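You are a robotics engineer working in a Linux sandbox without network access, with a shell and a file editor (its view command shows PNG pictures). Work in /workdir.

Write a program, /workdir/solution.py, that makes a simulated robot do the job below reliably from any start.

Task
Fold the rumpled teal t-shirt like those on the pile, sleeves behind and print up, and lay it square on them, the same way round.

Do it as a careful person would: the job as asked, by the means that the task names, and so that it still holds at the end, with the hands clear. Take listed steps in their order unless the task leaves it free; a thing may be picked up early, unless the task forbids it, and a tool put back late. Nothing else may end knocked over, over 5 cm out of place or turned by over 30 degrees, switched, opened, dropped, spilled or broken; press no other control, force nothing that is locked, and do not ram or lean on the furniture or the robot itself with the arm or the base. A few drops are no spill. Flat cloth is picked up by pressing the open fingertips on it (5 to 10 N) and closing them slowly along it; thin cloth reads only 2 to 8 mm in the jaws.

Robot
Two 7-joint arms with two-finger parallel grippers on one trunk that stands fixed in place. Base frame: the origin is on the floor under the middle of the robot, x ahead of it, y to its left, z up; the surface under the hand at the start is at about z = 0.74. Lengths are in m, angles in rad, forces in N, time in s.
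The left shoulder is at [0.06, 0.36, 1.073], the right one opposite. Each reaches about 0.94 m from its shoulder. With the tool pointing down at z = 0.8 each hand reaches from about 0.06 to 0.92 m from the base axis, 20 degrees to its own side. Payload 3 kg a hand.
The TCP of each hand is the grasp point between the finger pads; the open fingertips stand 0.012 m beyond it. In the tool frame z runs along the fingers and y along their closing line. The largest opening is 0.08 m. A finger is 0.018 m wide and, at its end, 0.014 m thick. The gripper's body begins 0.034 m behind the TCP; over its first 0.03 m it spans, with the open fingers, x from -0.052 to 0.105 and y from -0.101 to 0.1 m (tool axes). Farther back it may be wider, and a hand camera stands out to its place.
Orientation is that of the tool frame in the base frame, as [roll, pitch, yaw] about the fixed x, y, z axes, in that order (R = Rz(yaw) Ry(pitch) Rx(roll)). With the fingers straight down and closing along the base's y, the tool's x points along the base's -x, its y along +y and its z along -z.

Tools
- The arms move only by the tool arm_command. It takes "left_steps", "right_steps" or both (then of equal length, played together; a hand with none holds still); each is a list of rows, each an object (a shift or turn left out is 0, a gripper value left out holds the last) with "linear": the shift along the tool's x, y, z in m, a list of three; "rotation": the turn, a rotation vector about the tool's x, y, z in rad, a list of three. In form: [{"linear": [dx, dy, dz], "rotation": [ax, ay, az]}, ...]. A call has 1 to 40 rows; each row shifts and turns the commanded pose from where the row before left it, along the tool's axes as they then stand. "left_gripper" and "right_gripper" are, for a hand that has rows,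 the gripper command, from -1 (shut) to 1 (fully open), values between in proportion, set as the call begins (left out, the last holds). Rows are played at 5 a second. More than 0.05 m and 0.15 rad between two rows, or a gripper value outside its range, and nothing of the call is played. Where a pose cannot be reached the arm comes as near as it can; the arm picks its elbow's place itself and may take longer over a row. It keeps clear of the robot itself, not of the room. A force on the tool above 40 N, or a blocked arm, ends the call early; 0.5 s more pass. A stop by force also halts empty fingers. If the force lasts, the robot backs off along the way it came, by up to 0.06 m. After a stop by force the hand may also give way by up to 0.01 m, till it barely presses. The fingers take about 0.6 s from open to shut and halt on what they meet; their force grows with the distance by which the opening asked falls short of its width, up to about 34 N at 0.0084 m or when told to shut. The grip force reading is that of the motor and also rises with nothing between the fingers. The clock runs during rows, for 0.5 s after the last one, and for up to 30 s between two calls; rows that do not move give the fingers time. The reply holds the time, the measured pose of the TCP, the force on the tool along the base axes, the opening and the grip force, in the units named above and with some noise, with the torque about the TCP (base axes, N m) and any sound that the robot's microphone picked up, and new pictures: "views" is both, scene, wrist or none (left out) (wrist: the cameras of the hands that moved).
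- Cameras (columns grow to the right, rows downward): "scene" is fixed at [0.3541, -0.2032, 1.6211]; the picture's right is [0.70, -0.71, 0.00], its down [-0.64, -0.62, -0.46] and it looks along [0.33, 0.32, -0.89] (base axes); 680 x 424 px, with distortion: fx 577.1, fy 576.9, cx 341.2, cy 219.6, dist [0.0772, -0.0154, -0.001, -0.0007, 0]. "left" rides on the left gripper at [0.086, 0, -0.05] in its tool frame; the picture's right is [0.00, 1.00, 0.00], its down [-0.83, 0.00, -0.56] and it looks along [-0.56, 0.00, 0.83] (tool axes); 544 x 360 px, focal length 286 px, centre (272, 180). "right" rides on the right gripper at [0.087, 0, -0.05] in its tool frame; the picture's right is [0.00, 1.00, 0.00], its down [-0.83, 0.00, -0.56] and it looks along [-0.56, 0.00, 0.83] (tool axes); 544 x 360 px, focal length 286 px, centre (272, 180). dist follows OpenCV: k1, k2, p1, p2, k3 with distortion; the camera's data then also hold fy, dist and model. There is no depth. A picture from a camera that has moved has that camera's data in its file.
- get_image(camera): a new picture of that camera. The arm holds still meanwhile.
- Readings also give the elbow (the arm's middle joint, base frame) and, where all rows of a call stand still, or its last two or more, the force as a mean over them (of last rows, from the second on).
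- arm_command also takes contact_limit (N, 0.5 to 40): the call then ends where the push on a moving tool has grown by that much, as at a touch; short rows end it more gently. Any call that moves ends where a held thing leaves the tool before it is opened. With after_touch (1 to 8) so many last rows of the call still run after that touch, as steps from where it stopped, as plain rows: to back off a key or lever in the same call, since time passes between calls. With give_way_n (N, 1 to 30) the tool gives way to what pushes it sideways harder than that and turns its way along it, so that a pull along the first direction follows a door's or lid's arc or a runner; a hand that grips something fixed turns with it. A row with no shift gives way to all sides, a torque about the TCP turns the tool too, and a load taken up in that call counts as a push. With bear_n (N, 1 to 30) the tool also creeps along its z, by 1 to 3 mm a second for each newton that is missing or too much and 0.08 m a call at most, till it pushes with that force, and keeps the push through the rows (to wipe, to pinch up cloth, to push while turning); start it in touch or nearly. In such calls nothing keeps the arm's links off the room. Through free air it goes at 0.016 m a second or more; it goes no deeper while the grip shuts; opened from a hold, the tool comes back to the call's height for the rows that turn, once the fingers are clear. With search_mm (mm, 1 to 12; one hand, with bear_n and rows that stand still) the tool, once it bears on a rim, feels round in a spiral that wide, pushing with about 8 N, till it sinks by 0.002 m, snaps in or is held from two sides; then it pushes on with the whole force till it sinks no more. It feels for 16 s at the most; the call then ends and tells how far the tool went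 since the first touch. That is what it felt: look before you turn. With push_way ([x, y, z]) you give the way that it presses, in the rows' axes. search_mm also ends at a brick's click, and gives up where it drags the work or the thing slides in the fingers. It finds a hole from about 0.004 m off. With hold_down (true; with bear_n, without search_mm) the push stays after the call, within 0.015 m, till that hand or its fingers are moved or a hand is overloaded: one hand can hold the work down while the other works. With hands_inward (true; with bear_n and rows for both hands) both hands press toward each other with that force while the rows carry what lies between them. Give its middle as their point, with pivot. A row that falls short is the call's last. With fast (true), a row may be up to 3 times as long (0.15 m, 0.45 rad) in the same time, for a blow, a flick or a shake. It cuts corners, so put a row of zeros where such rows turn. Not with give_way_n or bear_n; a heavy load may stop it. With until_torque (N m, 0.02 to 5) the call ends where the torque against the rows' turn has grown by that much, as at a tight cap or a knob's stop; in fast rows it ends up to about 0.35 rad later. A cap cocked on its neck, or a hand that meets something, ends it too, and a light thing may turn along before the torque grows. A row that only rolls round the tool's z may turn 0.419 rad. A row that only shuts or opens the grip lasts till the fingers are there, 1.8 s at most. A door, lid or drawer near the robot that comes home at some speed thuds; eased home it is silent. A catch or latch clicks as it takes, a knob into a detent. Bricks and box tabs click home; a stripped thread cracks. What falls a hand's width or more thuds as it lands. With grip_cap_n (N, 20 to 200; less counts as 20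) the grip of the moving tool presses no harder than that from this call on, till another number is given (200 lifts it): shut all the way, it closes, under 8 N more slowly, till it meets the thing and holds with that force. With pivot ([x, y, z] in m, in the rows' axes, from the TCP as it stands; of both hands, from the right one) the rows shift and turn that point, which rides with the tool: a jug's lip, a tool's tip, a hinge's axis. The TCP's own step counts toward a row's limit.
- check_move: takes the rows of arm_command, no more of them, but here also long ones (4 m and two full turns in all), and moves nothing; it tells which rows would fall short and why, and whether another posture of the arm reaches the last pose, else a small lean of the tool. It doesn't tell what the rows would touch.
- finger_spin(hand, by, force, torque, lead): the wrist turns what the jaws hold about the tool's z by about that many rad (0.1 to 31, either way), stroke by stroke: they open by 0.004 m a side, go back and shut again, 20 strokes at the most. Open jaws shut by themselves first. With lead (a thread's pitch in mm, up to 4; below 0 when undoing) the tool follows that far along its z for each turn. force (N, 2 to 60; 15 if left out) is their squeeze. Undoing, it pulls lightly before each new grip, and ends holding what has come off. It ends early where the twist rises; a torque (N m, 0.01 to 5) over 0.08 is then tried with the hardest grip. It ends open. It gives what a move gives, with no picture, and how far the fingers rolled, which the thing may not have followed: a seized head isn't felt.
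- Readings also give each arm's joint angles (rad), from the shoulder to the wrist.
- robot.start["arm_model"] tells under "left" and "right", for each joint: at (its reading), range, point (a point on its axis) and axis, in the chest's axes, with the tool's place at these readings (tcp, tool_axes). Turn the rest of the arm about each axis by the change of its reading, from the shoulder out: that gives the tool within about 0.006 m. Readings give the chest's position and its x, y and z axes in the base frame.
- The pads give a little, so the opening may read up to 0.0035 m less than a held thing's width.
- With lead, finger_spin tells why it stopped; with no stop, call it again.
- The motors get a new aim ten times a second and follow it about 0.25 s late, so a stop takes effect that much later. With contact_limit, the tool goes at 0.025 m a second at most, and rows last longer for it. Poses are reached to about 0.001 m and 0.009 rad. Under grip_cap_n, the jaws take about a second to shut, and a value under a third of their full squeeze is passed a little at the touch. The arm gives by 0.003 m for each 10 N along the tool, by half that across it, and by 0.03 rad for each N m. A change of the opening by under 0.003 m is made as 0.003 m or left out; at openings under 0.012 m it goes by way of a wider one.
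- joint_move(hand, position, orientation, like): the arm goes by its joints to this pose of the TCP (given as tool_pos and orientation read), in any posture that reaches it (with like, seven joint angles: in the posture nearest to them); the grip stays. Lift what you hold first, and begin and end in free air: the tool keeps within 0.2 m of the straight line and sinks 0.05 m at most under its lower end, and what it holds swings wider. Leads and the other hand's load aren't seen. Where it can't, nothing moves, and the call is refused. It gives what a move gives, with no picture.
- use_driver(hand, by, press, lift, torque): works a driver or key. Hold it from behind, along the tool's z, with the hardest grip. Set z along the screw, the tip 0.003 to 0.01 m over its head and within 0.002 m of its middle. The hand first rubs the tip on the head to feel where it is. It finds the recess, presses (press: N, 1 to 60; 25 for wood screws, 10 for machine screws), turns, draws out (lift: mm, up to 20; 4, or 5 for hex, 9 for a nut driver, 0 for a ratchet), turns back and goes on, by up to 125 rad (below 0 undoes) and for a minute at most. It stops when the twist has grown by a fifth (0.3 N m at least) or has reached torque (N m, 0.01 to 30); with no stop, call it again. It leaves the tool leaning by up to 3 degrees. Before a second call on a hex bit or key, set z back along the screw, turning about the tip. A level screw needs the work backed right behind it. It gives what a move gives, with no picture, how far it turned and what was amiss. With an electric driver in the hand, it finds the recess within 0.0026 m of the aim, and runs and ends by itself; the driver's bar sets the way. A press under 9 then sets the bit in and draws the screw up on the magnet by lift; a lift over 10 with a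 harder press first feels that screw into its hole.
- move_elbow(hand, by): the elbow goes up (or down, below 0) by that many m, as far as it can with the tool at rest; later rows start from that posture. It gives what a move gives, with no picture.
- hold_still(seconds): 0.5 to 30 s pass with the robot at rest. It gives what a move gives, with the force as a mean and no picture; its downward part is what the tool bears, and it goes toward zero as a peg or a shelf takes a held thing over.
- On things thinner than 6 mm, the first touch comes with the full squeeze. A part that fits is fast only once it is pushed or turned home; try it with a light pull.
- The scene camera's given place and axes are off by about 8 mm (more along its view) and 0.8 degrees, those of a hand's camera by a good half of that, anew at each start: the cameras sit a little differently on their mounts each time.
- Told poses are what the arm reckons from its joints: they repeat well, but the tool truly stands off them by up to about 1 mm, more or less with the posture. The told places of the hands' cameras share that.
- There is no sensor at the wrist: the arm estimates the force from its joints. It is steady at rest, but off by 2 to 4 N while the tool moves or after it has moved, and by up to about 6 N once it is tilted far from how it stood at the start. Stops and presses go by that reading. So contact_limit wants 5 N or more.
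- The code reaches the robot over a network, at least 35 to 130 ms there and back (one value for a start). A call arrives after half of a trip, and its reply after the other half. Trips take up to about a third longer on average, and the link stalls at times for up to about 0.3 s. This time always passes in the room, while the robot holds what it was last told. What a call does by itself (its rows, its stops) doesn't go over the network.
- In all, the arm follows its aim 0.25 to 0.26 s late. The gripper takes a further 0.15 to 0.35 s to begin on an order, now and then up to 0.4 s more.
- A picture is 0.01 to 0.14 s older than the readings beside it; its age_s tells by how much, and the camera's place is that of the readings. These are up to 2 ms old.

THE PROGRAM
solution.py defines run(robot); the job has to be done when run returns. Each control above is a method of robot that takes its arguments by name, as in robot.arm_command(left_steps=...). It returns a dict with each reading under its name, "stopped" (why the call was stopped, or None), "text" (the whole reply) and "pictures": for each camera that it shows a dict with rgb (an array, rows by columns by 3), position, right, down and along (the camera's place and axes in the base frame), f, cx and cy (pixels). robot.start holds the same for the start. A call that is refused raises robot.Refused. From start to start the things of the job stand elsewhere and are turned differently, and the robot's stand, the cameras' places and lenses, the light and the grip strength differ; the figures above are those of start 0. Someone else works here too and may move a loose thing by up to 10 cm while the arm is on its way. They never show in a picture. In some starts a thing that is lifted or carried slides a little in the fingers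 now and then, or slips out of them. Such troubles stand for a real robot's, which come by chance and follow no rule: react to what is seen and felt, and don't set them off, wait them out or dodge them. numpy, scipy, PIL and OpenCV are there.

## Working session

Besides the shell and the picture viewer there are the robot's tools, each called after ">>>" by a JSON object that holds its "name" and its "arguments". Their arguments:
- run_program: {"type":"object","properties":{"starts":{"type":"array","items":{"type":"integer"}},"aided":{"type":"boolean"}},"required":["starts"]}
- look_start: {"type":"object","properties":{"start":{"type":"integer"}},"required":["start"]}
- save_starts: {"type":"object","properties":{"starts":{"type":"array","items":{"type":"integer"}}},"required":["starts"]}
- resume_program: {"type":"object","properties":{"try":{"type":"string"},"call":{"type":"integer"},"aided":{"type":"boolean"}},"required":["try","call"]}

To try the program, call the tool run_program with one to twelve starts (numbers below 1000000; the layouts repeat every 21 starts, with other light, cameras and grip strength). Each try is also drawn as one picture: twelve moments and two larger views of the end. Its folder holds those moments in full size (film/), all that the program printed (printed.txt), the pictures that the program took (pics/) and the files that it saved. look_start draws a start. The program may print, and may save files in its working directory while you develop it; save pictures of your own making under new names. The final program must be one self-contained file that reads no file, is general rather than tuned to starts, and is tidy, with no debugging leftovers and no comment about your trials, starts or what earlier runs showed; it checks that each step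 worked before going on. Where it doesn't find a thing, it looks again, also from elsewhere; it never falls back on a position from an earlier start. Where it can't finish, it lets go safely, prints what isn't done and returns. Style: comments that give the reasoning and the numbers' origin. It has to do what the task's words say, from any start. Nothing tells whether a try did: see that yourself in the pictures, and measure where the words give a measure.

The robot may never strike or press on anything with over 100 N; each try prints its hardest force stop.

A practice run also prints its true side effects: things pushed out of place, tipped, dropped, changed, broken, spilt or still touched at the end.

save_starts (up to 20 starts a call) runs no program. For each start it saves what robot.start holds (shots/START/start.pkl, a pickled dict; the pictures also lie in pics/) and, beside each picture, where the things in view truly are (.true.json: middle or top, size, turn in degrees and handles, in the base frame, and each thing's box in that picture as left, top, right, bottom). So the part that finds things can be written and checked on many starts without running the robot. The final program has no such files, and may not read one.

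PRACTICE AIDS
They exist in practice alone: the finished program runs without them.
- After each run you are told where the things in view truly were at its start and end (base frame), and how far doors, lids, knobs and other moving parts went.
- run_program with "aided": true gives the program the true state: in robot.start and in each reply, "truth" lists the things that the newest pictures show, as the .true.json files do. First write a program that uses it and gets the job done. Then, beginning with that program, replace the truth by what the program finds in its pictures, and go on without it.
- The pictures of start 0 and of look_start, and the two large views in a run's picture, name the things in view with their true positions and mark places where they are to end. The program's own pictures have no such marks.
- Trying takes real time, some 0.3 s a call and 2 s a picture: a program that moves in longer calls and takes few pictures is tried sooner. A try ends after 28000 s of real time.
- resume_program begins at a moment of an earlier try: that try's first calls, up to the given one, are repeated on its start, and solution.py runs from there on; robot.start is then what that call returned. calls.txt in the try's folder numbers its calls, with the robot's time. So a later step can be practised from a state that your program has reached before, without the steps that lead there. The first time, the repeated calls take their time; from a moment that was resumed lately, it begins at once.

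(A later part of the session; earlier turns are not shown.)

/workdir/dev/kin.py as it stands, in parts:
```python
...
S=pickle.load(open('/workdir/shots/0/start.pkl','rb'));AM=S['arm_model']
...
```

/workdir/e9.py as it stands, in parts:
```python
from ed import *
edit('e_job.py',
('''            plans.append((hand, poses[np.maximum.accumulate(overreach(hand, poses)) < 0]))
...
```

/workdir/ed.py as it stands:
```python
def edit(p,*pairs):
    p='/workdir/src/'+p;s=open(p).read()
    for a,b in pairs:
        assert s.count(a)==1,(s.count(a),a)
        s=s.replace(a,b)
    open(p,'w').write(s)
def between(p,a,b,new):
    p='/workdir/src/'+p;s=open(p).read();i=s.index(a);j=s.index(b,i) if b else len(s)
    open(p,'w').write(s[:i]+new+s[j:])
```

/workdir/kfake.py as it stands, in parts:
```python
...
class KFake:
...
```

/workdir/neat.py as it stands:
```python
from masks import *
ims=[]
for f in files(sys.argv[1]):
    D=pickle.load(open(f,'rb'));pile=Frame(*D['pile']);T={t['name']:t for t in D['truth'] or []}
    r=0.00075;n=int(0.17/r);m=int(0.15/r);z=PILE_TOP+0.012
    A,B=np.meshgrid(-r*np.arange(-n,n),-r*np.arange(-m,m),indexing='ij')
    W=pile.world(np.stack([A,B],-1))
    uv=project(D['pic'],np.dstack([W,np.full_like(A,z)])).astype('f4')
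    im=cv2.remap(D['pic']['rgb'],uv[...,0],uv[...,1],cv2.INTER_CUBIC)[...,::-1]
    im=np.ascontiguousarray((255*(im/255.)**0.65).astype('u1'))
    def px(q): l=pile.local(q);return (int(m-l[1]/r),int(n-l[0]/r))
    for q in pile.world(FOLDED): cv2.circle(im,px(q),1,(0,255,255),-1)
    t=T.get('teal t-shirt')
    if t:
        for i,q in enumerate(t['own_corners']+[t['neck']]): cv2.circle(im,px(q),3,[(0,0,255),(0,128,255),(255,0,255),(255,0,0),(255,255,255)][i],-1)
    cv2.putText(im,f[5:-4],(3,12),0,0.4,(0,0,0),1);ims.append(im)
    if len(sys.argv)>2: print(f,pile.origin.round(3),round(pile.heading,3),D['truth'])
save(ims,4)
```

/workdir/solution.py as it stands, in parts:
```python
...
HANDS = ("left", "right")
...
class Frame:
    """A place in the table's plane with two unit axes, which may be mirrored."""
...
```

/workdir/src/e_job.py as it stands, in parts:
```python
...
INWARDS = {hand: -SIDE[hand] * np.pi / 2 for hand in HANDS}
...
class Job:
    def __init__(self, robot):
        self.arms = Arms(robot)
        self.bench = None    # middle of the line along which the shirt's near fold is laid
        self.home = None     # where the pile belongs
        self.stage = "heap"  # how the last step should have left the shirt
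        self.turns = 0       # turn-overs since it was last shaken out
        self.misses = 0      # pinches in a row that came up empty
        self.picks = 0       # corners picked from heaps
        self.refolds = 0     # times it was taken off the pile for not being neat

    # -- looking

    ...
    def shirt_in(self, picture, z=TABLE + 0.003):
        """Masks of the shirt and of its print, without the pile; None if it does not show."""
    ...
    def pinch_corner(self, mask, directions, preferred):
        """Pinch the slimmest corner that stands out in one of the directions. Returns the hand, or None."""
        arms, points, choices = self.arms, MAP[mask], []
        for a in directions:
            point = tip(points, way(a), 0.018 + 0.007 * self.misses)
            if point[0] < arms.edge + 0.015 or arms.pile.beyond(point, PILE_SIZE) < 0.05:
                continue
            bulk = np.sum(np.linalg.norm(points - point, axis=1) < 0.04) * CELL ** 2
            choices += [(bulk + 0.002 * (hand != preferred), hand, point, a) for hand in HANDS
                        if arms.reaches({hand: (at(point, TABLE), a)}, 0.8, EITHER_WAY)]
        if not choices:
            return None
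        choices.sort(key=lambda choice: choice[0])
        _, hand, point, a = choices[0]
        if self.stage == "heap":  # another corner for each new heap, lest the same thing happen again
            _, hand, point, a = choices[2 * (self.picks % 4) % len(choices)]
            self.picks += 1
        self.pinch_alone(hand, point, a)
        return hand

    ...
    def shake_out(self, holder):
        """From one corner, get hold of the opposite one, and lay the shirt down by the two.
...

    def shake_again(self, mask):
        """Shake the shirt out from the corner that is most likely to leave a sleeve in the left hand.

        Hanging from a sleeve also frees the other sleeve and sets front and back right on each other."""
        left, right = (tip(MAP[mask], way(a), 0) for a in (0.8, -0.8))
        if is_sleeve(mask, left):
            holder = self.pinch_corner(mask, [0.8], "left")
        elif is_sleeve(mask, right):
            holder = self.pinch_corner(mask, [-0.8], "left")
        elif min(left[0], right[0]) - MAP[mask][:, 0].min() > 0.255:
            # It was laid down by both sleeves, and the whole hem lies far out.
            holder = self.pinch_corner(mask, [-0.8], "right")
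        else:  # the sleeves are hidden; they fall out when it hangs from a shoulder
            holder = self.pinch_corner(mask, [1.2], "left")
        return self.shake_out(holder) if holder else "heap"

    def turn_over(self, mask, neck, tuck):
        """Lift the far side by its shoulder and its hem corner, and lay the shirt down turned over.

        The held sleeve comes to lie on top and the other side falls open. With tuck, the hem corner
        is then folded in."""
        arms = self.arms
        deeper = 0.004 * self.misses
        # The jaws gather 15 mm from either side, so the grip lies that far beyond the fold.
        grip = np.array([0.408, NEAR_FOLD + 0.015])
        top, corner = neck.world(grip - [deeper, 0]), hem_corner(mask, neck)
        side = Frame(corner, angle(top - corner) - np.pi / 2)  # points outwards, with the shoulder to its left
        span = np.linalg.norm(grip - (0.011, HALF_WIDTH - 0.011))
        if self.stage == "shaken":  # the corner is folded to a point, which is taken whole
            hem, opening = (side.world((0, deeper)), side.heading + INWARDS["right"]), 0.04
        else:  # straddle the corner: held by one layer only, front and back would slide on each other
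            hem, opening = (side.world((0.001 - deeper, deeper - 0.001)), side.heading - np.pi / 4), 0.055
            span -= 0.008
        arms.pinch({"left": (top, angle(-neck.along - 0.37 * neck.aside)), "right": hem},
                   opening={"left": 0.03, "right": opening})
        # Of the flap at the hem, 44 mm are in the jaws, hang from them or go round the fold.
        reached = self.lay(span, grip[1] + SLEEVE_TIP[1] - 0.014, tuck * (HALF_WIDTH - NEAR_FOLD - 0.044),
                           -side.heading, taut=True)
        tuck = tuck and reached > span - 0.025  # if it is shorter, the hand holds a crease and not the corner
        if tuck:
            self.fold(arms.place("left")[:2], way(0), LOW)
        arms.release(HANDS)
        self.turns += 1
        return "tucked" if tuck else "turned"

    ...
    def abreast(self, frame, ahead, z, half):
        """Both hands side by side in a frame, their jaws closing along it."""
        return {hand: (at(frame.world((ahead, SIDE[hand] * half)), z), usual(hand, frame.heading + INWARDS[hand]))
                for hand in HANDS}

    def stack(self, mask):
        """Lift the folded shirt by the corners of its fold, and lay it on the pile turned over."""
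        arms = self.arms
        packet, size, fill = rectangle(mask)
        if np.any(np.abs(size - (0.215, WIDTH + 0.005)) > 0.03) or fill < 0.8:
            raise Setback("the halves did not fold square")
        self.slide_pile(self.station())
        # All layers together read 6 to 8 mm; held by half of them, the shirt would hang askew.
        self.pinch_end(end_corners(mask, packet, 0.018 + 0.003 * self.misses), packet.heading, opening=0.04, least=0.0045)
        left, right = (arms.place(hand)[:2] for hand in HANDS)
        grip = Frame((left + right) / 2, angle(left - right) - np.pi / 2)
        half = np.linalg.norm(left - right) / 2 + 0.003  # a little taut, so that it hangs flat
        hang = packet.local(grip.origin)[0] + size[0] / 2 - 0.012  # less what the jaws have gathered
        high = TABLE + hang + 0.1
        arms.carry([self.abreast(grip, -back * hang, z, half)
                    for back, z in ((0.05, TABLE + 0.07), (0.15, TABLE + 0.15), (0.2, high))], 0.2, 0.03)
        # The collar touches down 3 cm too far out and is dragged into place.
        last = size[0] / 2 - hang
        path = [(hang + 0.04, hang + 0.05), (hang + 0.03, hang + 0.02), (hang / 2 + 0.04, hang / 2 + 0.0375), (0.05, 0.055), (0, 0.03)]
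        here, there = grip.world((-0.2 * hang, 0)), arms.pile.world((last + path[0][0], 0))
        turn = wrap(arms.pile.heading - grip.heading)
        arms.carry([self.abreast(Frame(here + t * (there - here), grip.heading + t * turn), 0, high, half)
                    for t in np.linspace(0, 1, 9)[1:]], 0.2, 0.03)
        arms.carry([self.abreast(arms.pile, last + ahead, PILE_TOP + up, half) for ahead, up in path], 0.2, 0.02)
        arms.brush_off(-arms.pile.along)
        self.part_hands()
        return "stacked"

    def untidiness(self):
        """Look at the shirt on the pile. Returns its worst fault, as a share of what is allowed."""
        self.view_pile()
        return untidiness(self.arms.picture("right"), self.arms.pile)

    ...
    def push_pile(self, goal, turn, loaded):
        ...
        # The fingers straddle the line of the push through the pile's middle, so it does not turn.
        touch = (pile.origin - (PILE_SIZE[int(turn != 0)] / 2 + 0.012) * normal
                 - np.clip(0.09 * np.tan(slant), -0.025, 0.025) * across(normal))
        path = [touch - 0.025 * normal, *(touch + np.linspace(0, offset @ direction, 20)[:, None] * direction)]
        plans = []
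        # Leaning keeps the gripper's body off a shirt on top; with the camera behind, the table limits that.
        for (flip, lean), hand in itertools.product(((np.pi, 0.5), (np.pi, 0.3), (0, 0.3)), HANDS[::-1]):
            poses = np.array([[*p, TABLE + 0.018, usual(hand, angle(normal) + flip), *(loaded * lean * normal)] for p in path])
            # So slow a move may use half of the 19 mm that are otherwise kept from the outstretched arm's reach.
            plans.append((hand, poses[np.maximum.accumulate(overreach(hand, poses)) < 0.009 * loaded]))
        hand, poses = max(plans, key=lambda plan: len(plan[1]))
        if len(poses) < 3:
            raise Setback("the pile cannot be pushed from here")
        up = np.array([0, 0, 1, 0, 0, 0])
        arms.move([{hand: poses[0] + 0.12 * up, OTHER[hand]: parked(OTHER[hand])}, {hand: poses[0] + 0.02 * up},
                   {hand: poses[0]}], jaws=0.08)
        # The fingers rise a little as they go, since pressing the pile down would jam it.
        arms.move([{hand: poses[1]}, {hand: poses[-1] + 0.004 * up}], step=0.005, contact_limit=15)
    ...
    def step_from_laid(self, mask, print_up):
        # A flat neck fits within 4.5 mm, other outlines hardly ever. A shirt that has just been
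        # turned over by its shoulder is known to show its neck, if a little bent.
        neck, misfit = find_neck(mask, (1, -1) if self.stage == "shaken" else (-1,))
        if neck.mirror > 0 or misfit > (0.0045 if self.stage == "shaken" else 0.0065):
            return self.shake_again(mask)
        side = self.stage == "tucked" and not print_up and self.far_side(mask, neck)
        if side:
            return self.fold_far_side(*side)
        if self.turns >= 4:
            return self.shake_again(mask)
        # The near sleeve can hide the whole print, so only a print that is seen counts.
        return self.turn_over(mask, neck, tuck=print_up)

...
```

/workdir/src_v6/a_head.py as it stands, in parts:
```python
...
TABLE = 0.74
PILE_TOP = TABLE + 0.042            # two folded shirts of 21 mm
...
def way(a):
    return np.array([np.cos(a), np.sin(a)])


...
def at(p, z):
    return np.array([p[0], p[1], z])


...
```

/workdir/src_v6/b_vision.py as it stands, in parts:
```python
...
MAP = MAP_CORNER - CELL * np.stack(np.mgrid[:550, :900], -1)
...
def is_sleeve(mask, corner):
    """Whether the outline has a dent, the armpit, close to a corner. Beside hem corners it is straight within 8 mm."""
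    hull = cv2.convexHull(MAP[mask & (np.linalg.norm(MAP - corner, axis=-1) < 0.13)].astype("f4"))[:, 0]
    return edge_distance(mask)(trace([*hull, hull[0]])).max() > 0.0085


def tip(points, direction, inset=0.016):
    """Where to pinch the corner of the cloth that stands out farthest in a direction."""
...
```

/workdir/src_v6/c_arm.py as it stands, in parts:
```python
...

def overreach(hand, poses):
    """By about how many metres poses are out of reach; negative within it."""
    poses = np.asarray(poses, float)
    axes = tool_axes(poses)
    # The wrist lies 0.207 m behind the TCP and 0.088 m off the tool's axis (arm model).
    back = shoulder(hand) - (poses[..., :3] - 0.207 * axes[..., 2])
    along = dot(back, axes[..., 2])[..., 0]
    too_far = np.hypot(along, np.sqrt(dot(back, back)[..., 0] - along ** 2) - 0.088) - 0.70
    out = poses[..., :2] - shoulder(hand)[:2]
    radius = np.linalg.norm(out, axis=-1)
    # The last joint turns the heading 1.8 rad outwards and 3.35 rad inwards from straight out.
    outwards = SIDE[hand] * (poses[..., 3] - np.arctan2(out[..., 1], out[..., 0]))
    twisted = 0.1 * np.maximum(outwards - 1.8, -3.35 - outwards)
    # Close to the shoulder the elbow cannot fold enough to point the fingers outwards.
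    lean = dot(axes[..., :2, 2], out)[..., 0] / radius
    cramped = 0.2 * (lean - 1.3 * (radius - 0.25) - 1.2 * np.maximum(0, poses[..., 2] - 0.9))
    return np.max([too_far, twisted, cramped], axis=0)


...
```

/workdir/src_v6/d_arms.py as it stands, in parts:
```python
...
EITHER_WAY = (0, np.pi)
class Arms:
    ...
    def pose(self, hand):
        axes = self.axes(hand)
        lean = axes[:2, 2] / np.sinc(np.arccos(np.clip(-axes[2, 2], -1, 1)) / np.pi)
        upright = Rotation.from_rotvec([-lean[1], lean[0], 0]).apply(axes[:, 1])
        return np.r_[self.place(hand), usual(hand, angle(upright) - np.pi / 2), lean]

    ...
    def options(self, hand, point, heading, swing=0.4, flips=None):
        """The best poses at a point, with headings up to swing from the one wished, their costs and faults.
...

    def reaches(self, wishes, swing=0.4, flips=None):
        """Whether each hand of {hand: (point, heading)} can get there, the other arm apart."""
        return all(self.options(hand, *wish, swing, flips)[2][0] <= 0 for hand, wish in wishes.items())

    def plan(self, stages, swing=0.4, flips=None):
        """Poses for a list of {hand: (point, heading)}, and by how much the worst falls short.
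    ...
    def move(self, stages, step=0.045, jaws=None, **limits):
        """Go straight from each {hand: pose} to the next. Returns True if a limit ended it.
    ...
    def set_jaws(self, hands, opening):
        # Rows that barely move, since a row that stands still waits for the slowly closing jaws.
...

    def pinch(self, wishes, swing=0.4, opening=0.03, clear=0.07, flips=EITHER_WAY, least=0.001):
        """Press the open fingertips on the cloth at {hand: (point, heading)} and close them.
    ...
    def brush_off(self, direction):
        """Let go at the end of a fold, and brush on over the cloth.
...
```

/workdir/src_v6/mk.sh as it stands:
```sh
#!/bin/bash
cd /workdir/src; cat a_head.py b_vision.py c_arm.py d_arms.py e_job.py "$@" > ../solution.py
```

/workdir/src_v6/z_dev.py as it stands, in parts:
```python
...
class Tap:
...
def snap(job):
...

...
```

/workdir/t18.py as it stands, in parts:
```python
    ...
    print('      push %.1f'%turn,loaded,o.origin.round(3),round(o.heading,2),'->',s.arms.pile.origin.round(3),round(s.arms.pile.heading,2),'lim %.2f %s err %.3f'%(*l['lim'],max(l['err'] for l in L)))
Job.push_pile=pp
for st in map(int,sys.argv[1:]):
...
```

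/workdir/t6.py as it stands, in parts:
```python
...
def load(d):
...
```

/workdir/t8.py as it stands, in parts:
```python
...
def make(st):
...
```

View /workdir/m.png

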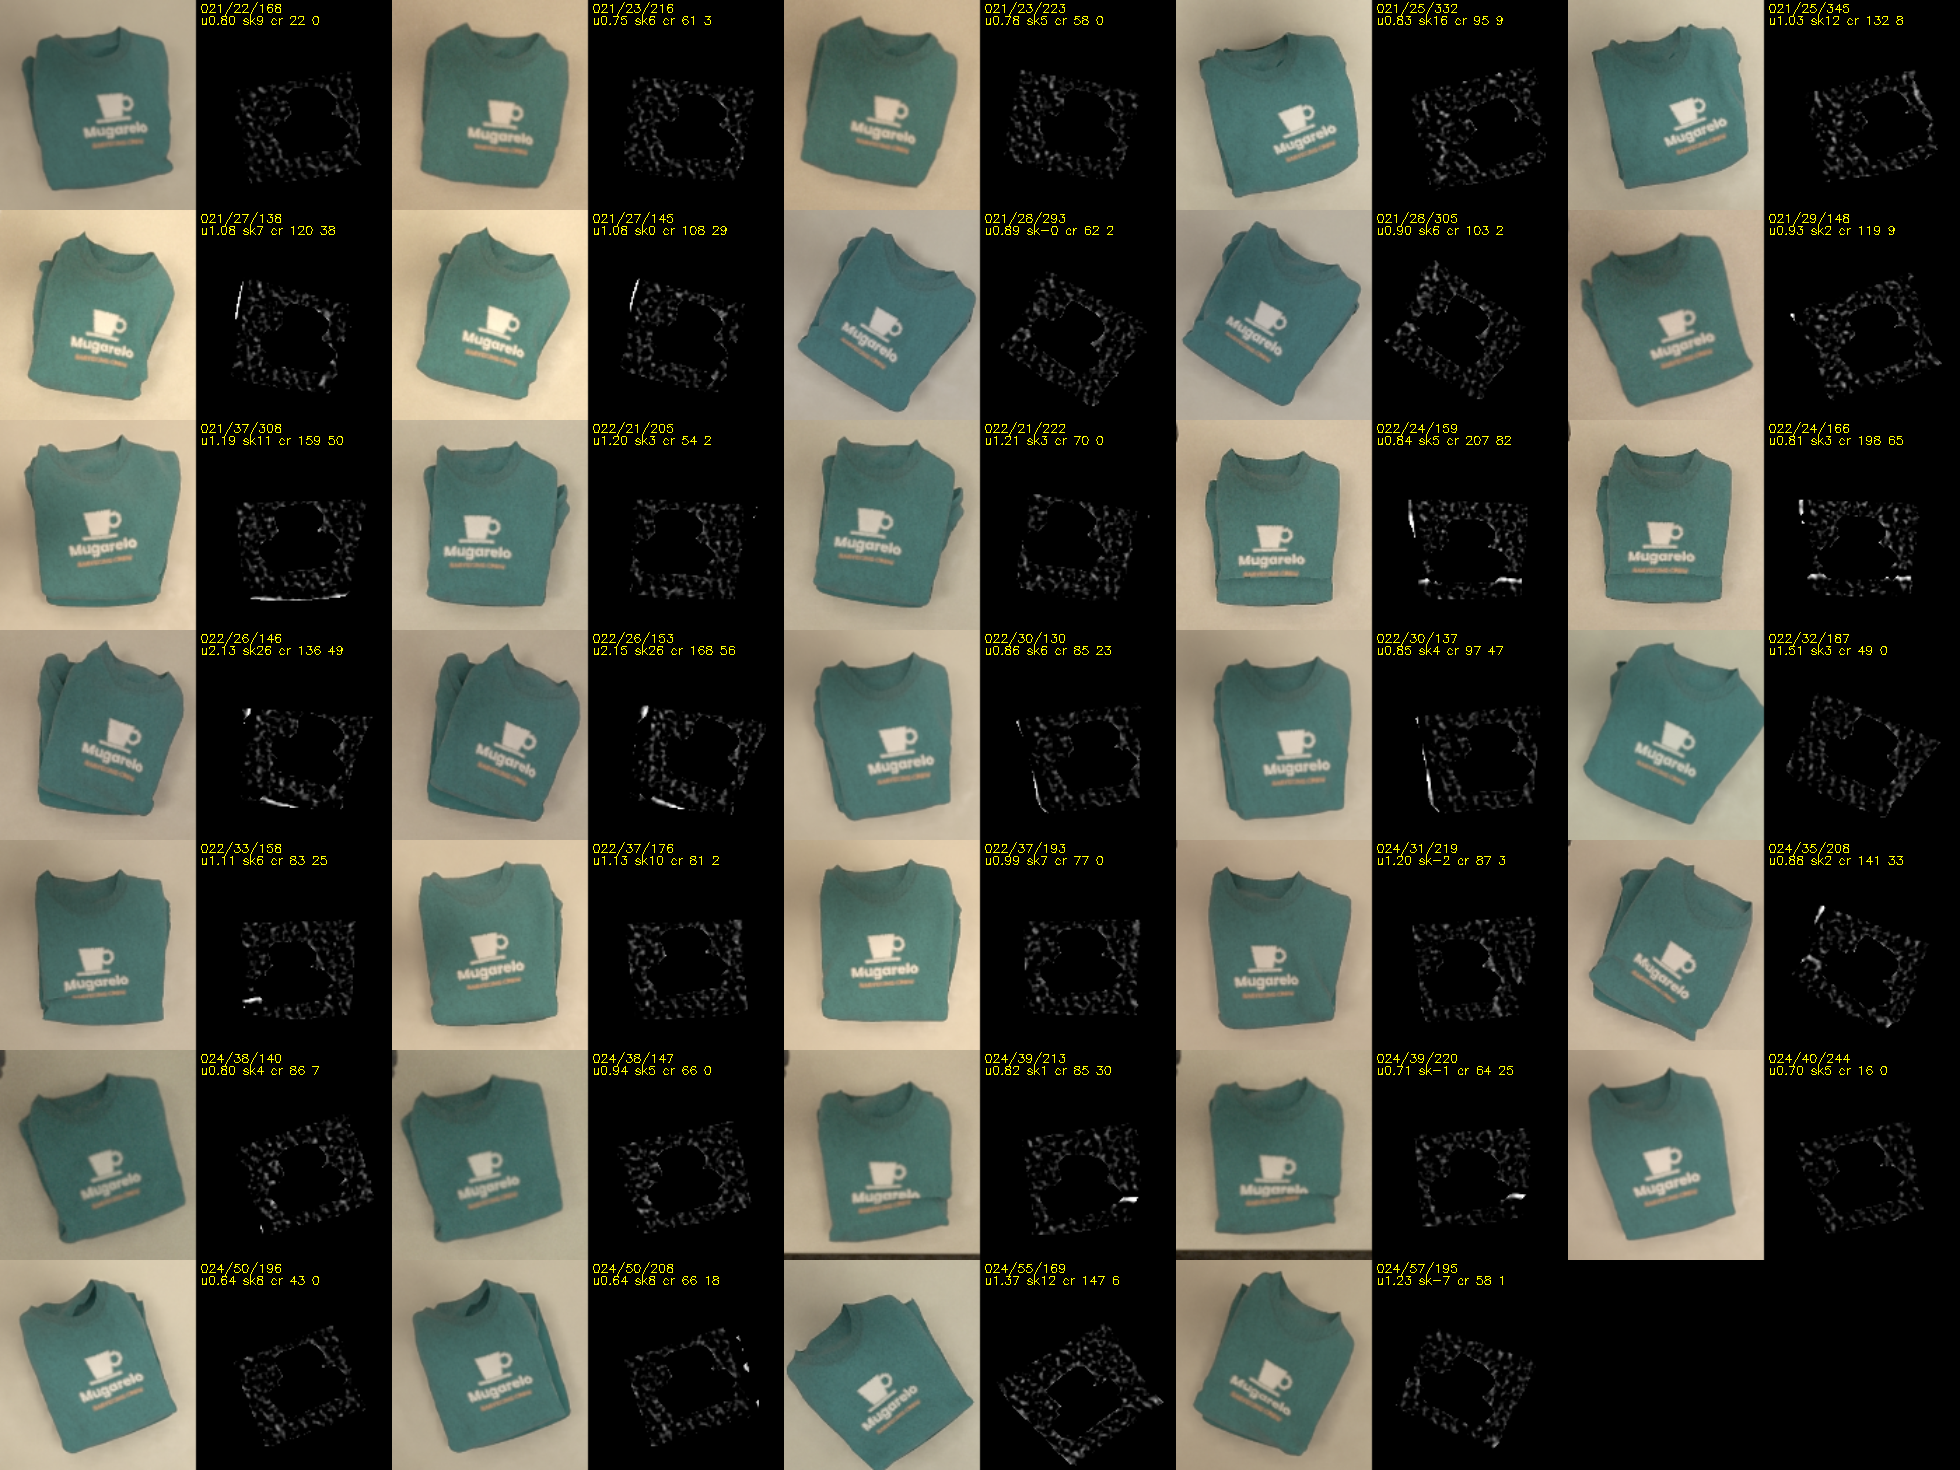

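```bash
cd /workdir; sed -n 190,204p runs/024_start35/calls.txt | cut -c1-150; sed -n 200,207p runs/024_start39/calls.txt | cut -c1-150; ls runs/024_start35/pics | tail -8; cat runs/024_start35/pics/$(ls runs/024_start35/pics | grep json | tail -2 | head -1); grep -l "start.pkl\|resume" src/*.py dev/* 2>/dev/null; ls -d runs/008* runs/013* runs/014* runs/016*
```

```text
190 453.1 s arm_command
191 455.9 s arm_command
192 456.0 s get_image
193 461.1 s arm_command
194 464.3 s joint_move
195 465.8 s joint_move
196 468.2 s arm_command
197 470.9 s arm_command
198 476.7 s arm_command
199 479.0 s arm_command
200 480.4 s arm_command
201 483.3 s arm_command
202 489.5 s arm_command
203 494.2 s arm_command
204 496.0 s arm_command
200 510.0 s arm_command
201 512.6 s joint_move
202 514.5 s joint_move
203 516.9 s arm_command
204 519.6 s arm_command
205 520.8 s arm_command
206 523.7 s arm_command
207 529.7 s arm_command
224_left.json
224_left.png
229_right.json
229_right.png
247_right.json
247_right.png
249_scene.json
249_scene.png
{"position": [0.5534, -0.2172, 1.1558], "right": [-0.0006, 1.0, -0.0026], "down": [0.99, 0.001, 0.1412], "along": [0.1412, -0.0025, -0.99], "f": 285.6, "cx": 272.0, "cy": 180.0, "age_s": 0.021}dev/kin.py
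runs/008_start12
runs/013_start0
runs/014_start0
runs/016_start0
```

```bash
cd /workdir; cat > e10.py <<'E'
from ed import *
between('e_job.py','    def shake_again(self, mask):','    def turn_over(','''    def shake_again(self, mask, mirrored=False):
        """Shake the shirt out from the corner most likely to leave a sleeve in the left hand and the hem in the right."""
        left, right = (tip(MAP[mask], way(a), 0) for a in (0.8, -0.8))
        left_out, right_out = left[0] - self.bench[0], right[0] - self.bench[0]
        picks = [  # whether it applies, the corner's direction, and the hand
            (mirrored, 2.0, "right"),  # with the collar to the right, the left end is a hem corner
            (left_out > 0.06 and is_sleeve(mask, left), 0.8, "left"),  # a sleeve, but not the one just let go
            (right_out > 0.06 and is_sleeve(mask, right), -0.8, "left"),
            (min(left_out, right_out) > 0.23, -0.8, "right"),  # laid down by both sleeves, the whole hem lies far out
            (True, -0.15, "right"),  # the tip that hung lowest, mostly the free hem corner
            (True, 1.2, "left")]  # a shoulder, from which hidden sleeves fall out
        for applies, direction, hand in picks:
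            # The same pick twice running tends to give the same result.
            holder = applies and (direction, hand) != self.last_pick and self.pinch_corner(mask, [direction], hand)
            if holder:
                self.last_pick = direction, hand
                return self.shake_out(holder)
        return "heap"

''')
edit('e_job.py',
('''        self.refolds = 0     # times it was taken off the pile for not being neat
''','''        self.refolds = 0     # times it was taken off the pile for not being neat
        self.last_pick = None  # how it was last taken up to be shaken out again
'''),
('''        self.turns += 1
''','''        self.turns, self.last_pick = self.turns + 1, None
'''),
('''        if neck.mirror > 0 or misfit > (0.0045 if self.stage == "shaken" else 0.0065):
            return self.shake_again(mask)
''','''        shows = misfit < (0.0045 if self.stage == "shaken" else 0.0065)
        if neck.mirror > 0 or not shows:
            return self.shake_again(mask, mirrored=shows)
'''),
('''(hang / 2 + 0.04, hang / 2 + 0.0375), (0.05, 0.055), (0, 0.03)]''','''(hang / 2 + 0.04, hang / 2 + 0.0375), (0.05, 0.055)]'''),
('''        arms.brush_off(-arms.pile.along)
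''','''        # At the end all four fingertips are level with the shirt's top; a lower one would drag it askew.
        arms.move(arms.plan([self.abreast(arms.pile, last, PILE_TOP + 0.0175, half)], 0, [0])[0], 0.02)
        arms.brush_off(-arms.pile.along)
'''))
E
python e10.py; export OMP_NUM_THREADS=1; sed -i 's/^Job.push_pile=pp//' t18.py; (python t18.py 0 1 2 3 4 5 6 7 8 9 10 > o1.txt & python t18.py 11 12 13 14 15 16 17 18 19 20 > o2.txt; wait); cat o1.txt o2.txt | grep packet
cat > t23.py <<'E'
from t8 import *
for st in (0,1,3,5,7,13,15,16,20):
  for dy in (0,0.015):
    job=make(st);p=job.bench+[0.005,0.225+dy];print(st,p.round(3),job.arms.options('right',at(p,TABLE),2.0,0.8,EITHER_WAY)[2][0].round(3),job.arms.options('right',at(p,TABLE),2.0,0.8,EITHER_WAY)[0][0].round(2))
E
python t23.py
```

```text
0 packet gap 0.034 pinch_end/pinch:drum2-l7_2             lim 0.50 stack/pinch_end:l4         err 0.000  [ 0.67 -0.19]
1 packet gap 0.020 stack/carry:drum2-drum2                lim 0.56 step/look:l4               err 0.000  [ 0.56 -0.35]
2 packet gap 0.034 pinch_end/pinch:drum2-l7_2             lim 0.50 stack/pinch_end:l4         err 0.000  [ 0.66 -0.2 ]
3 packet gap 0.023 stack/carry:drum2-drum2                lim 0.25 stack/brush_off:r4         err 0.000  [ 0.53 -0.26]
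4 packet gap 0.014 stack/carry:drum2-drum2                lim 0.48 stack/pinch_end:l4         err 0.000  [ 0.56 -0.23]
5 packet gap 0.047 pinch_end/pinch:drum2-l7_1             lim 0.52 stack/pinch_end:l4         err 0.000  [ 0.68 -0.19]
6 packet gap 0.034 pinch_end/pinch:drum2-l7_2             lim 0.20 stack/brush_off:r4         err 0.000  [ 0.52 -0.35]
7 packet gap 0.031 step/stack:drum2-drum2                 lim 0.48 stack/pinch_end:l4         err 0.000  [ 0.63 -0.16]
8 packet gap 0.025 stack/carry:drum2-drum2                lim 0.56 step/look:l4               err 0.000  [ 0.59 -0.25]
9 packet gap 0.035 pinch_end/pinch:drum2-l7_2             lim 0.48 stack/pinch_end:l4         err 0.000  [ 0.67 -0.25]
10 packet gap 0.034 pinch_end/pinch:drum2-l7_2             lim 0.48 stack/carry:l6             err 0.000  [ 0.62 -0.3 ]
11 packet gap 0.034 pinch_end/pinch:drum2-l7_2             lim 0.48 stack/pinch_end:l4         err 0.000  [ 0.62 -0.19]
12 packet gap 0.035 pinch_end/pinch:drum2-l7_2             lim 0.41 stack/carry:l6             err 0.000  [ 0.55 -0.33]
13 packet gap 0.035 pinch_end/pinch:drum2-l7_2             lim 0.34 stack/brush_off:r4         err 0.000  [ 0.47 -0.26]
14 packet gap 0.034 pinch_end/pinch:drum2-l7_2             lim 0.42 stack/part_hands:r4        err 0.000  [ 0.62 -0.21]
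15 packet gap 0.031 stack/carry:drum2-drum2                lim 0.48 stack/pinch_end:l4         err 0.000  [ 0.67 -0.14]
16 packet gap 0.047 pinch_end/pinch:drum2-l7_1             lim 0.52 stack/pinch_end:l4         err 0.000  [ 0.71 -0.15]
17 packet gap 0.034 pinch_end/pinch:drum2-l7_2             lim 0.48 stack/pinch_end:l4         err 0.000  [ 0.58 -0.39]
18 packet gap 0.034 pinch_end/pinch:drum2-l7_2             lim 0.50 stack/carry:l6             err 0.000  [ 0.59 -0.34]
19 packet gap 0.035 pinch_end/pinch:drum2-l7_2             lim 0.56 step/look:l4               err 0.000  [ 0.59 -0.25]
20 packet gap 0.047 pinch_end/pinch:drum2-l7_1             lim 0.52 stack/pinch_end:l4         err 0.000  [ 0.7  -0.16]
0 [0.47  0.365] 0.002 [0.47 0.36 0.75 1.2  0.11 0.28]
0 [0.47 0.38] 0.008 [0.47 0.38 0.76 1.2  0.14 0.37]
1 [0.435 0.365] 0.0 [ 0.44  0.36  0.75  1.8  -0.07  0.29]
1 [0.435 0.38 ] 0.0 [0.43 0.38 0.75 1.4  0.05 0.3 ]
3 [0.435 0.365] 0.0 [ 0.44  0.36  0.75  1.8  -0.07  0.29]
3 [0.435 0.38 ] 0.0 [0.43 0.38 0.75 1.4  0.05 0.3 ]
5 [0.52  0.335] 0.003 [0.52 0.33 0.75 1.2  0.11 0.28]
5 [0.52 0.35] 0.009 [0.52 0.35 0.76 1.2  0.14 0.37]
7 [0.435 0.365] 0.0 [ 0.44  0.36  0.75  1.8  -0.07  0.29]
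7 [0.435 0.38 ] 0.0 [0.43 0.38 0.75 1.4  0.05 0.3 ]
13 [0.435 0.365] 0.0 [ 0.44  0.36  0.75  1.8  -0.07  0.29]
13 [0.435 0.38 ] 0.0 [0.43 0.38 0.75 1.4  0.05 0.3 ]
15 [0.435 0.365] 0.0 [ 0.44  0.36  0.75  1.8  -0.07  0.29]
15 [0.435 0.38 ] 0.0 [0.43 0.38 0.75 1.4  0.05 0.3 ]
16 [0.52  0.335] 0.003 [0.52 0.33 0.75 1.2  0.11 0.28]
16 [0.52 0.35] 0.009 [0.52 0.35 0.76 1.2  0.14 0.37]
20 [0.518 0.336] 0.003 [0.52 0.33 0.75 1.2  0.11 0.28]
20 [0.518 0.351] 0.009 [0.52 0.35 0.76 1.2  0.14 0.37]
```

```bash
cd /workdir; cat > e11.py <<'E'
from ed import *
edit('e_job.py',
('''                        if arms.reaches({hand: (at(point, TABLE), a)}, 0.8, EITHER_WAY)]''',
 '''                        if arms.reaches({hand: (at(point, TABLE), a)}, 0.8, EITHER_WAY, SPARE * (hand == preferred))]'''),
('''            # So slow a move may use half of the 19 mm that are otherwise kept from the outstretched arm's reach.
            plans.append((hand, poses[np.maximum.accumulate(overreach(hand, poses)) < 0.009 * loaded]))''',
'''            plans.append((hand, poses[np.maximum.accumulate(overreach(hand, poses)) < SPARE * loaded]))'''))
edit('d_arms.py',
('''    def reaches(self, wishes, swing=0.4, flips=None):''','''    def reaches(self, wishes, swing=0.4, flips=None, spare=0):'''),
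('''[2][0] <= 0 for hand''','''[2][0] <= spare for hand'''))
edit('c_arm.py',
('''def overreach(hand, poses):''','''SPARE = 0.009  # overreach keeps 19 mm from the outstretched arm's length; at need half of that is used


def overreach(hand, poses):'''))
E
python e11.py; cat > src/x9.py <<'E'
import glob,json
def resumed(robot,d):
    start=dict(pickle.load(open('/workdir/shots/0/start.pkl','rb')));now=robot.start
    class R(Tap): pass
    t=Tap(robot);t.start=start;job=Job(t);job.arms.job=t.job=job;job.arms.reading=now;A=job.arms
    P=pickle.load(open(sorted(glob.glob(d+'/*packet_l.pkl'))[0],'rb'));f=sorted(glob.glob(d+'/*from_stacked_r.pkl'))[0];S=pickle.load(open(f,'rb'))
    for hand,D in (('left',P),('right',S)):
        p=D['pic'];raw=min((json.load(open(j)) for j in glob.glob(d+'/pics/*_%s.json'%hand) if np.array_equal(cv2.imread(j[:-4]+'png')[...,::-1],p['rgb'])),key=lambda r:0)
        a=np.transpose([raw['right'],raw['down'],raw['along']]);b=np.transpose([p['right'],p['down'],p['along']])
        A.mount_error[hand]=np.r_[a.T@(p['position']-raw['position']),Rotation.from_matrix(a.T@b).as_rotvec()]
    A.pile=Frame(*P['pile']);mask=job.shirt_in(P['pic'],TABLE+0.01)[0];A.pile=job.home=Frame(*S['pile']);job.bench=P['centre']-[0.16,0]
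    A.edge=float([l for l in open(d+'/log.txt') if l.startswith('edge')][0].split()[1]);job.stage='packet'
    job.slide_pile=lambda *a,**k:0;job.station=lambda:None
    def pinch_end(grips,heading,**jaws):
        A.pinch({hand:(at(grip,TABLE+0.001),heading+INWARDS[hand]) for hand,grip in grips.items()},swing=0.2,flips=[0],**jaws)
    job.pinch_end=pinch_end
    return job,mask
def peek(A,name,cams=('left','right')):
    for c in cams: cv2.imwrite('pk_%s_%s.png'%(name,c),A.robot.get_image(camera=c)['pictures'][c]['rgb'][...,::-1])
def run(robot):
    s=os.getcwd().split('start')[1].split('_')[0]
    job,mask=resumed(robot,'/workdir/runs/024_start'+s);A=job.arms
    exec(open('/workdir/variant.py').read(),globals(),dict(job=job,mask=mask,A=A,s=s))
E
cat > variant.py <<'E'
def go(job,mask,A):
    def brush_off(direction):
        peek(A,'0',('left','right','scene'));A.holding.clear();A.set_jaws(HANDS,0.055);peek(A,'1')
        A.move([{hand: A.pose(hand) + np.r_[0.05 * direction, up, 0, 0.2 * direction] for hand in HANDS} for up in (0.005, 0.07)], step=0.02);peek(A,'2')
    A.brush_off=brush_off
    _c=A.carry;n=[0]
    def carry(*a):
        _c(*a);n[0]+=1
        if n[0]<3: peek(A,'c%d'%n[0],('left','right','scene'))
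    A.carry=carry
    job.stack(mask);job.untidiness();snap(job)
go(job,mask,A)
E
cd src; ./mk.sh z_dev.py x9.py; cd ..; cat > t24.py <<'E'
import os,sys;sys.path.insert(0,'/workdir');os.makedirs('/tmp/x_start35',exist_ok=True);os.chdir('/tmp/x_start35');os.system('rm -f *')
exec(open('/workdir/solution.py').read())
from kfake import KFake
class F(KFake):
    def arm_command(s,**k):
        L=KFake.arm_command(s,**k)
        for h in HANDS: L[h+'_finger_force']=30;L[h+'_width']=max(L[h+'_width'],0.007)
        return L
    def get_image(s,camera): return {'pictures':{camera:pickle.load(open('/workdir/runs/024_start35/208_stacked_from_stacked_r.pkl','rb'))['pic']}}
run(F(14));os.system('cut -c1-160 log.txt; ls')
E
python t24.py
```

```text
rect [0.208 0.172] 0.9173
1 t=6.7 pinch_end/pinch L [0.561 0.154 0.755] w40.0 g30 fz0 R [0.423 0.158 0.756] w40.0 g30 fz0  r0
2 t=7.6 pinch/set_jaws L [0.561 0.154 0.755] w13.0 g30 fz0 R [0.423 0.158 0.756] w13.0 g30 fz0  r0
3 t=8.5 pinch/set_jaws L [0.561 0.154 0.755] w7.0 g30 fz0 R [0.423 0.158 0.756] w7.0 g30 fz0  r0
   pose [-3.142 -0.302  0.   ] [-0.     0.301  0.   ]
4 t=11.0 carry/carry L [0.565 0.188 1.015] w7.0 g30 fz0 R [0.421 0.193 1.015] w7.0 g30 fz0  r0
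8 t=16.3 carry/carry L [ 0.773 -0.198  1.015] w7.0 g30 fz0 R [ 0.725 -0.334  1.015] w7.0 g30 fz0  r0
12 t=19.8 carry/carry L [ 0.617 -0.143  0.837] w7.0 g30 fz0 R [ 0.569 -0.279  0.837] w7.0 g30 fz0  r0
13 t=21.3 go/stack L [ 0.571 -0.123  0.815] w7.0 g30 fz0 R [ 0.522 -0.262  0.812] w7.0 g30 fz0  r0
17 t=22.2 brush_off/set_jaws L [ 0.571 -0.123  0.815] w55.0 g30 fz0 R [ 0.522 -0.262  0.812] w55.0 g30 fz0  r0
20 t=24.1 stack/brush_off L [ 0.524 -0.106  0.885] w55.0 g30 fz0 R [ 0.475 -0.246  0.882] w55.0 g30 fz0  r0
23 t=25.2 stack/part_hands L [0.524 0.014 0.935] w55.0 g30 fz0 R [ 0.475 -0.366  0.932] w55.0 g30 fz0  r0
24 t=28.3 untidiness/view_pile L [0.42 0.56 1.06] w80.0 g30 fz0 R [ 0.609 -0.218  1.073] w80.0 g30 fz0  r0
neat 0.9225
025_go_r.pkl
arms.pkl
log.txt
pk_0_left.png
pk_0_right.png
pk_0_scene.png
pk_1_left.png
pk_1_right.png
pk_2_left.png
pk_2_right.png
pk_c1_left.png
pk_c1_right.png
pk_c1_scene.png
pk_c2_left.png
pk_c2_right.png
pk_c2_scene.png
```

>>> {"name": "resume_program", "arguments": {"try": "024_start35", "call": 195, "aided": true}}

```text
start 35: the program ran to its end; ended at 506 s after 28 calls; force stops 1, the hardest at 40 N; side effects: none; picture: runs/025_start35/film.png
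truly, at the start (base frame, m): teal t-shirt middle [0.64, 0.071, 0.768], its own corners (two of the hem, then the upper outer ends) [[0.575, 0.062, 0.742], [0.636, -0.006, 0.742], [0.676, -0.019, 0.741], [0.567, 0.129, 0.741]], the middle of its top edge [0.74, 0.092, 0.742], 21% lying open; folded teal t-shirt middle [0.618, -0.218, 0.771], turned -112.0 degrees; folded teal t-shirt middle [0.627, -0.213, 0.75], turned -115.0 degrees
truly, at the end (base frame, m): teal t-shirt middle [0.601, -0.22, 0.794], its own corners (two of the hem, then the upper outer ends) [[0.711, -0.208, 0.783], [0.658, -0.296, 0.788], [0.659, -0.235, 0.801], [0.608, -0.256, 0.789]], the middle of its top edge [0.708, -0.279, 0.781], 28% lying open; folded teal t-shirt middle [0.61, -0.214, 0.771], turned -109.0 degrees; folded teal t-shirt middle [0.619, -0.217, 0.75], turned -112.0 degrees
```

>>> {"name": "resume_program", "arguments": {"try": "024_start39", "call": 202, "aided": true}}

```text
start 39: the program ran to its end; ended at 551 s after 28 calls; force stops 1, the hardest at 40 N; side effects: none; picture: runs/026_start39/film.png
truly, at the start (base frame, m): teal t-shirt middle [0.679, -0.076, 0.768], its own corners (two of the hem, then the upper outer ends) [[0.62, -0.047, 0.742], [0.633, -0.138, 0.742], [0.658, -0.17, 0.741], [0.65, 0.013, 0.741]], the middle of its top edge [0.774, -0.114, 0.742], 20% lying open; folded teal t-shirt middle [0.598, -0.38, 0.771], turned -84.0 degrees; folded teal t-shirt middle [0.61, -0.371, 0.75], turned -86.0 degrees
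truly, at the end (base frame, m): teal t-shirt middle [0.573, -0.334, 0.796], its own corners (two of the hem, then the upper outer ends) [[0.663, -0.292, 0.787], [0.66, -0.366, 0.787], [0.587, -0.291, 0.806], [0.605, -0.393, 0.797]], the middle of its top edge [0.679, -0.298, 0.783], 26% lying open; folded teal t-shirt middle [0.592, -0.341, 0.771], turned -82.0 degrees; folded teal t-shirt middle [0.604, -0.337, 0.75], turned -84.0 degrees
```

```bash
cd /workdir; cat > pv.py <<'E'
import sys,cv2,glob,numpy as np
rows=[]
for d in sys.argv[2:]:
  for c in ('left','right'):
    rows.append(np.hstack([cv2.imread('runs/%s/pk_%s_%s.png'%(d,n,c))[:,32:512] for n in sys.argv[1].split(',')]))
im=np.vstack(rows);cv2.imwrite('m1.png',(255*(im/255.)**0.6).astype('u1'))
E
python pv.py c2,0,1,2 025_start35 026_start39; python neat.py '02[56]_*/*go_r'; cut -c1-150 runs/025_start35/log.txt runs/026_start39/log.txt
```

```text
rect [0.208 0.172] 0.9173
1 t=468.8 pinch_end/pinch L [0.563 0.153 0.76 ] w39.9 g0 fz14 R [0.422 0.158 0.758] w39.9 g0 fz7  r12
2 t=470.9 pinch/set_jaws L [0.565 0.154 0.762] w13.8 g3 fz4 R [0.423 0.158 0.759] w13.5 g1 fz4 stopped in row 1 (right hand): the held thing left the 
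3 t=476.6 pinch/set_jaws L [0.565 0.154 0.762] w8.1 g12 fz6 R [0.424 0.158 0.759] w8.7 g16 fz4  r70
4 t=479.0 pinch/set_jaws L [0.565 0.154 0.762] w11.4 g1 fz5  r25
5 t=480.4 pinch/set_jaws L [0.565 0.154 0.762] w7.2 g19 fz6  r16
   pose [-3.143 -0.291  0.009] [-0.007  0.305  0.009]
6 t=483.2 carry/carry L [0.573 0.189 1.019] w7.2 g18 fz-0 R [0.425 0.193 1.018] w8.4 g16 fz-0  r32
10 t=489.6 carry/carry L [ 0.773 -0.197  1.016] w6.3 g15 fz-0 R [ 0.723 -0.335  1.016] w8.1 g14 fz2  r61
14 t=493.8 carry/carry L [ 0.619 -0.141  0.836] w6.0 g15 fz-0 R [ 0.569 -0.281  0.836] w8.1 g14 fz2  r43
15 t=495.9 go/stack L [ 0.571 -0.124  0.814] w5.4 g27 fz2 R [ 0.52  -0.266  0.815] w8.1 g14 fz0  r29
19 t=497.9 brush_off/set_jaws L [ 0.571 -0.124  0.813] w54.9 g0 fz0 R [ 0.519 -0.267  0.815] w54.6 g0 fz0  r20
22 t=500.2 stack/brush_off L [ 0.524 -0.107  0.882] w55.2 g0 fz0 R [ 0.473 -0.25   0.885] w54.6 g0 fz-0  r17
25 t=501.5 stack/part_hands L [0.524 0.013 0.932] w55.2 g0 fz-1 R [ 0.472 -0.37   0.935] w54.6 g0 fz-0  r2
26 t=505.4 untidiness/view_pile L [0.422 0.559 1.063] w80.1 g0 fz-0 R [ 0.611 -0.218  1.072] w79.5 g0 fz-0  r5
neat 0.9269
   truth [[0.71, -0.21, 0.78], [0.66, -0.3, 0.79], [0.66, -0.24, 0.8], [0.61, -0.26, 0.79], [0.71, -0.28, 0.78]]
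rect [0.208 0.18 ] 0.8706
1 t=517.6 pinch_end/pinch L [0.597 0.175 0.76 ] w40.0 g0 fz13 R [0.446 0.18  0.758] w39.6 g0 fz6  r9
2 t=520.2 pinch/set_jaws L [0.597 0.176 0.76 ] w13.2 g6 fz13 R [0.447 0.18  0.758] w11.0 g3 fz4  r24
3 t=521.4 pinch/set_jaws L [0.597 0.175 0.76 ] w8.4 g36 fz12 R [0.446 0.18  0.758] w7.3 g11 fz5  r12
4 t=523.3 pinch/set_jaws R [0.446 0.18  0.757] w10.3 g2 fz4  r19
5 t=524.7 pinch/set_jaws R [0.446 0.18  0.758] w6.4 g20 fz6  r12
   pose [-3.139 -0.19   0.   ] [-0.003  0.41   0.   ]
6 t=527.6 carry/carry L [0.603 0.211 1.014] w8.1 g35 fz-1 R [0.447 0.215 1.014] w6.4 g20 fz0  r24
10 t=534.0 carry/carry L [ 0.718 -0.245  1.016] w7.5 g34 fz-2 R [ 0.742 -0.399  1.016] w4.8 g36 fz2  r47
14 t=538.2 carry/carry L [ 0.557 -0.269  0.837] w7.5 g33 fz0 R [ 0.578 -0.424  0.838] w4.8 g36 fz4  r34
15 t=540.0 go/stack L [ 0.507 -0.275  0.814] w7.3 g32 fz2 R [ 0.531 -0.432  0.814] w4.8 g36 fz3  r18
19 t=542.1 brush_off/set_jaws L [ 0.507 -0.275  0.813] w55.2 g0 fz-0 R [ 0.53  -0.433  0.814] w55.4 g0 fz3  r16
22 t=544.3 stack/brush_off L [ 0.457 -0.282  0.883] w55.2 g0 fz-1 R [ 0.481 -0.44   0.884] w55.4 g0 fz2  r11
25 t=545.9 stack/part_hands L [ 0.458 -0.163  0.934] w55.2 g0 fz1 R [ 0.481 -0.561  0.934] w55.4 g0 fz3  r1
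26 t=550.7 untidiness/view_pile L [0.421 0.559 1.062] w80.1 g0 fz0 R [ 0.584 -0.344  1.074] w80.1 g0 fz3  r4
neat 0.7174
   truth [[0.66, -0.29, 0.79], [0.66, -0.37, 0.79], [0.59, -0.29, 0.81], [0.6, -0.39, 0.8], [0.68, -0.3, 0.78]]
```

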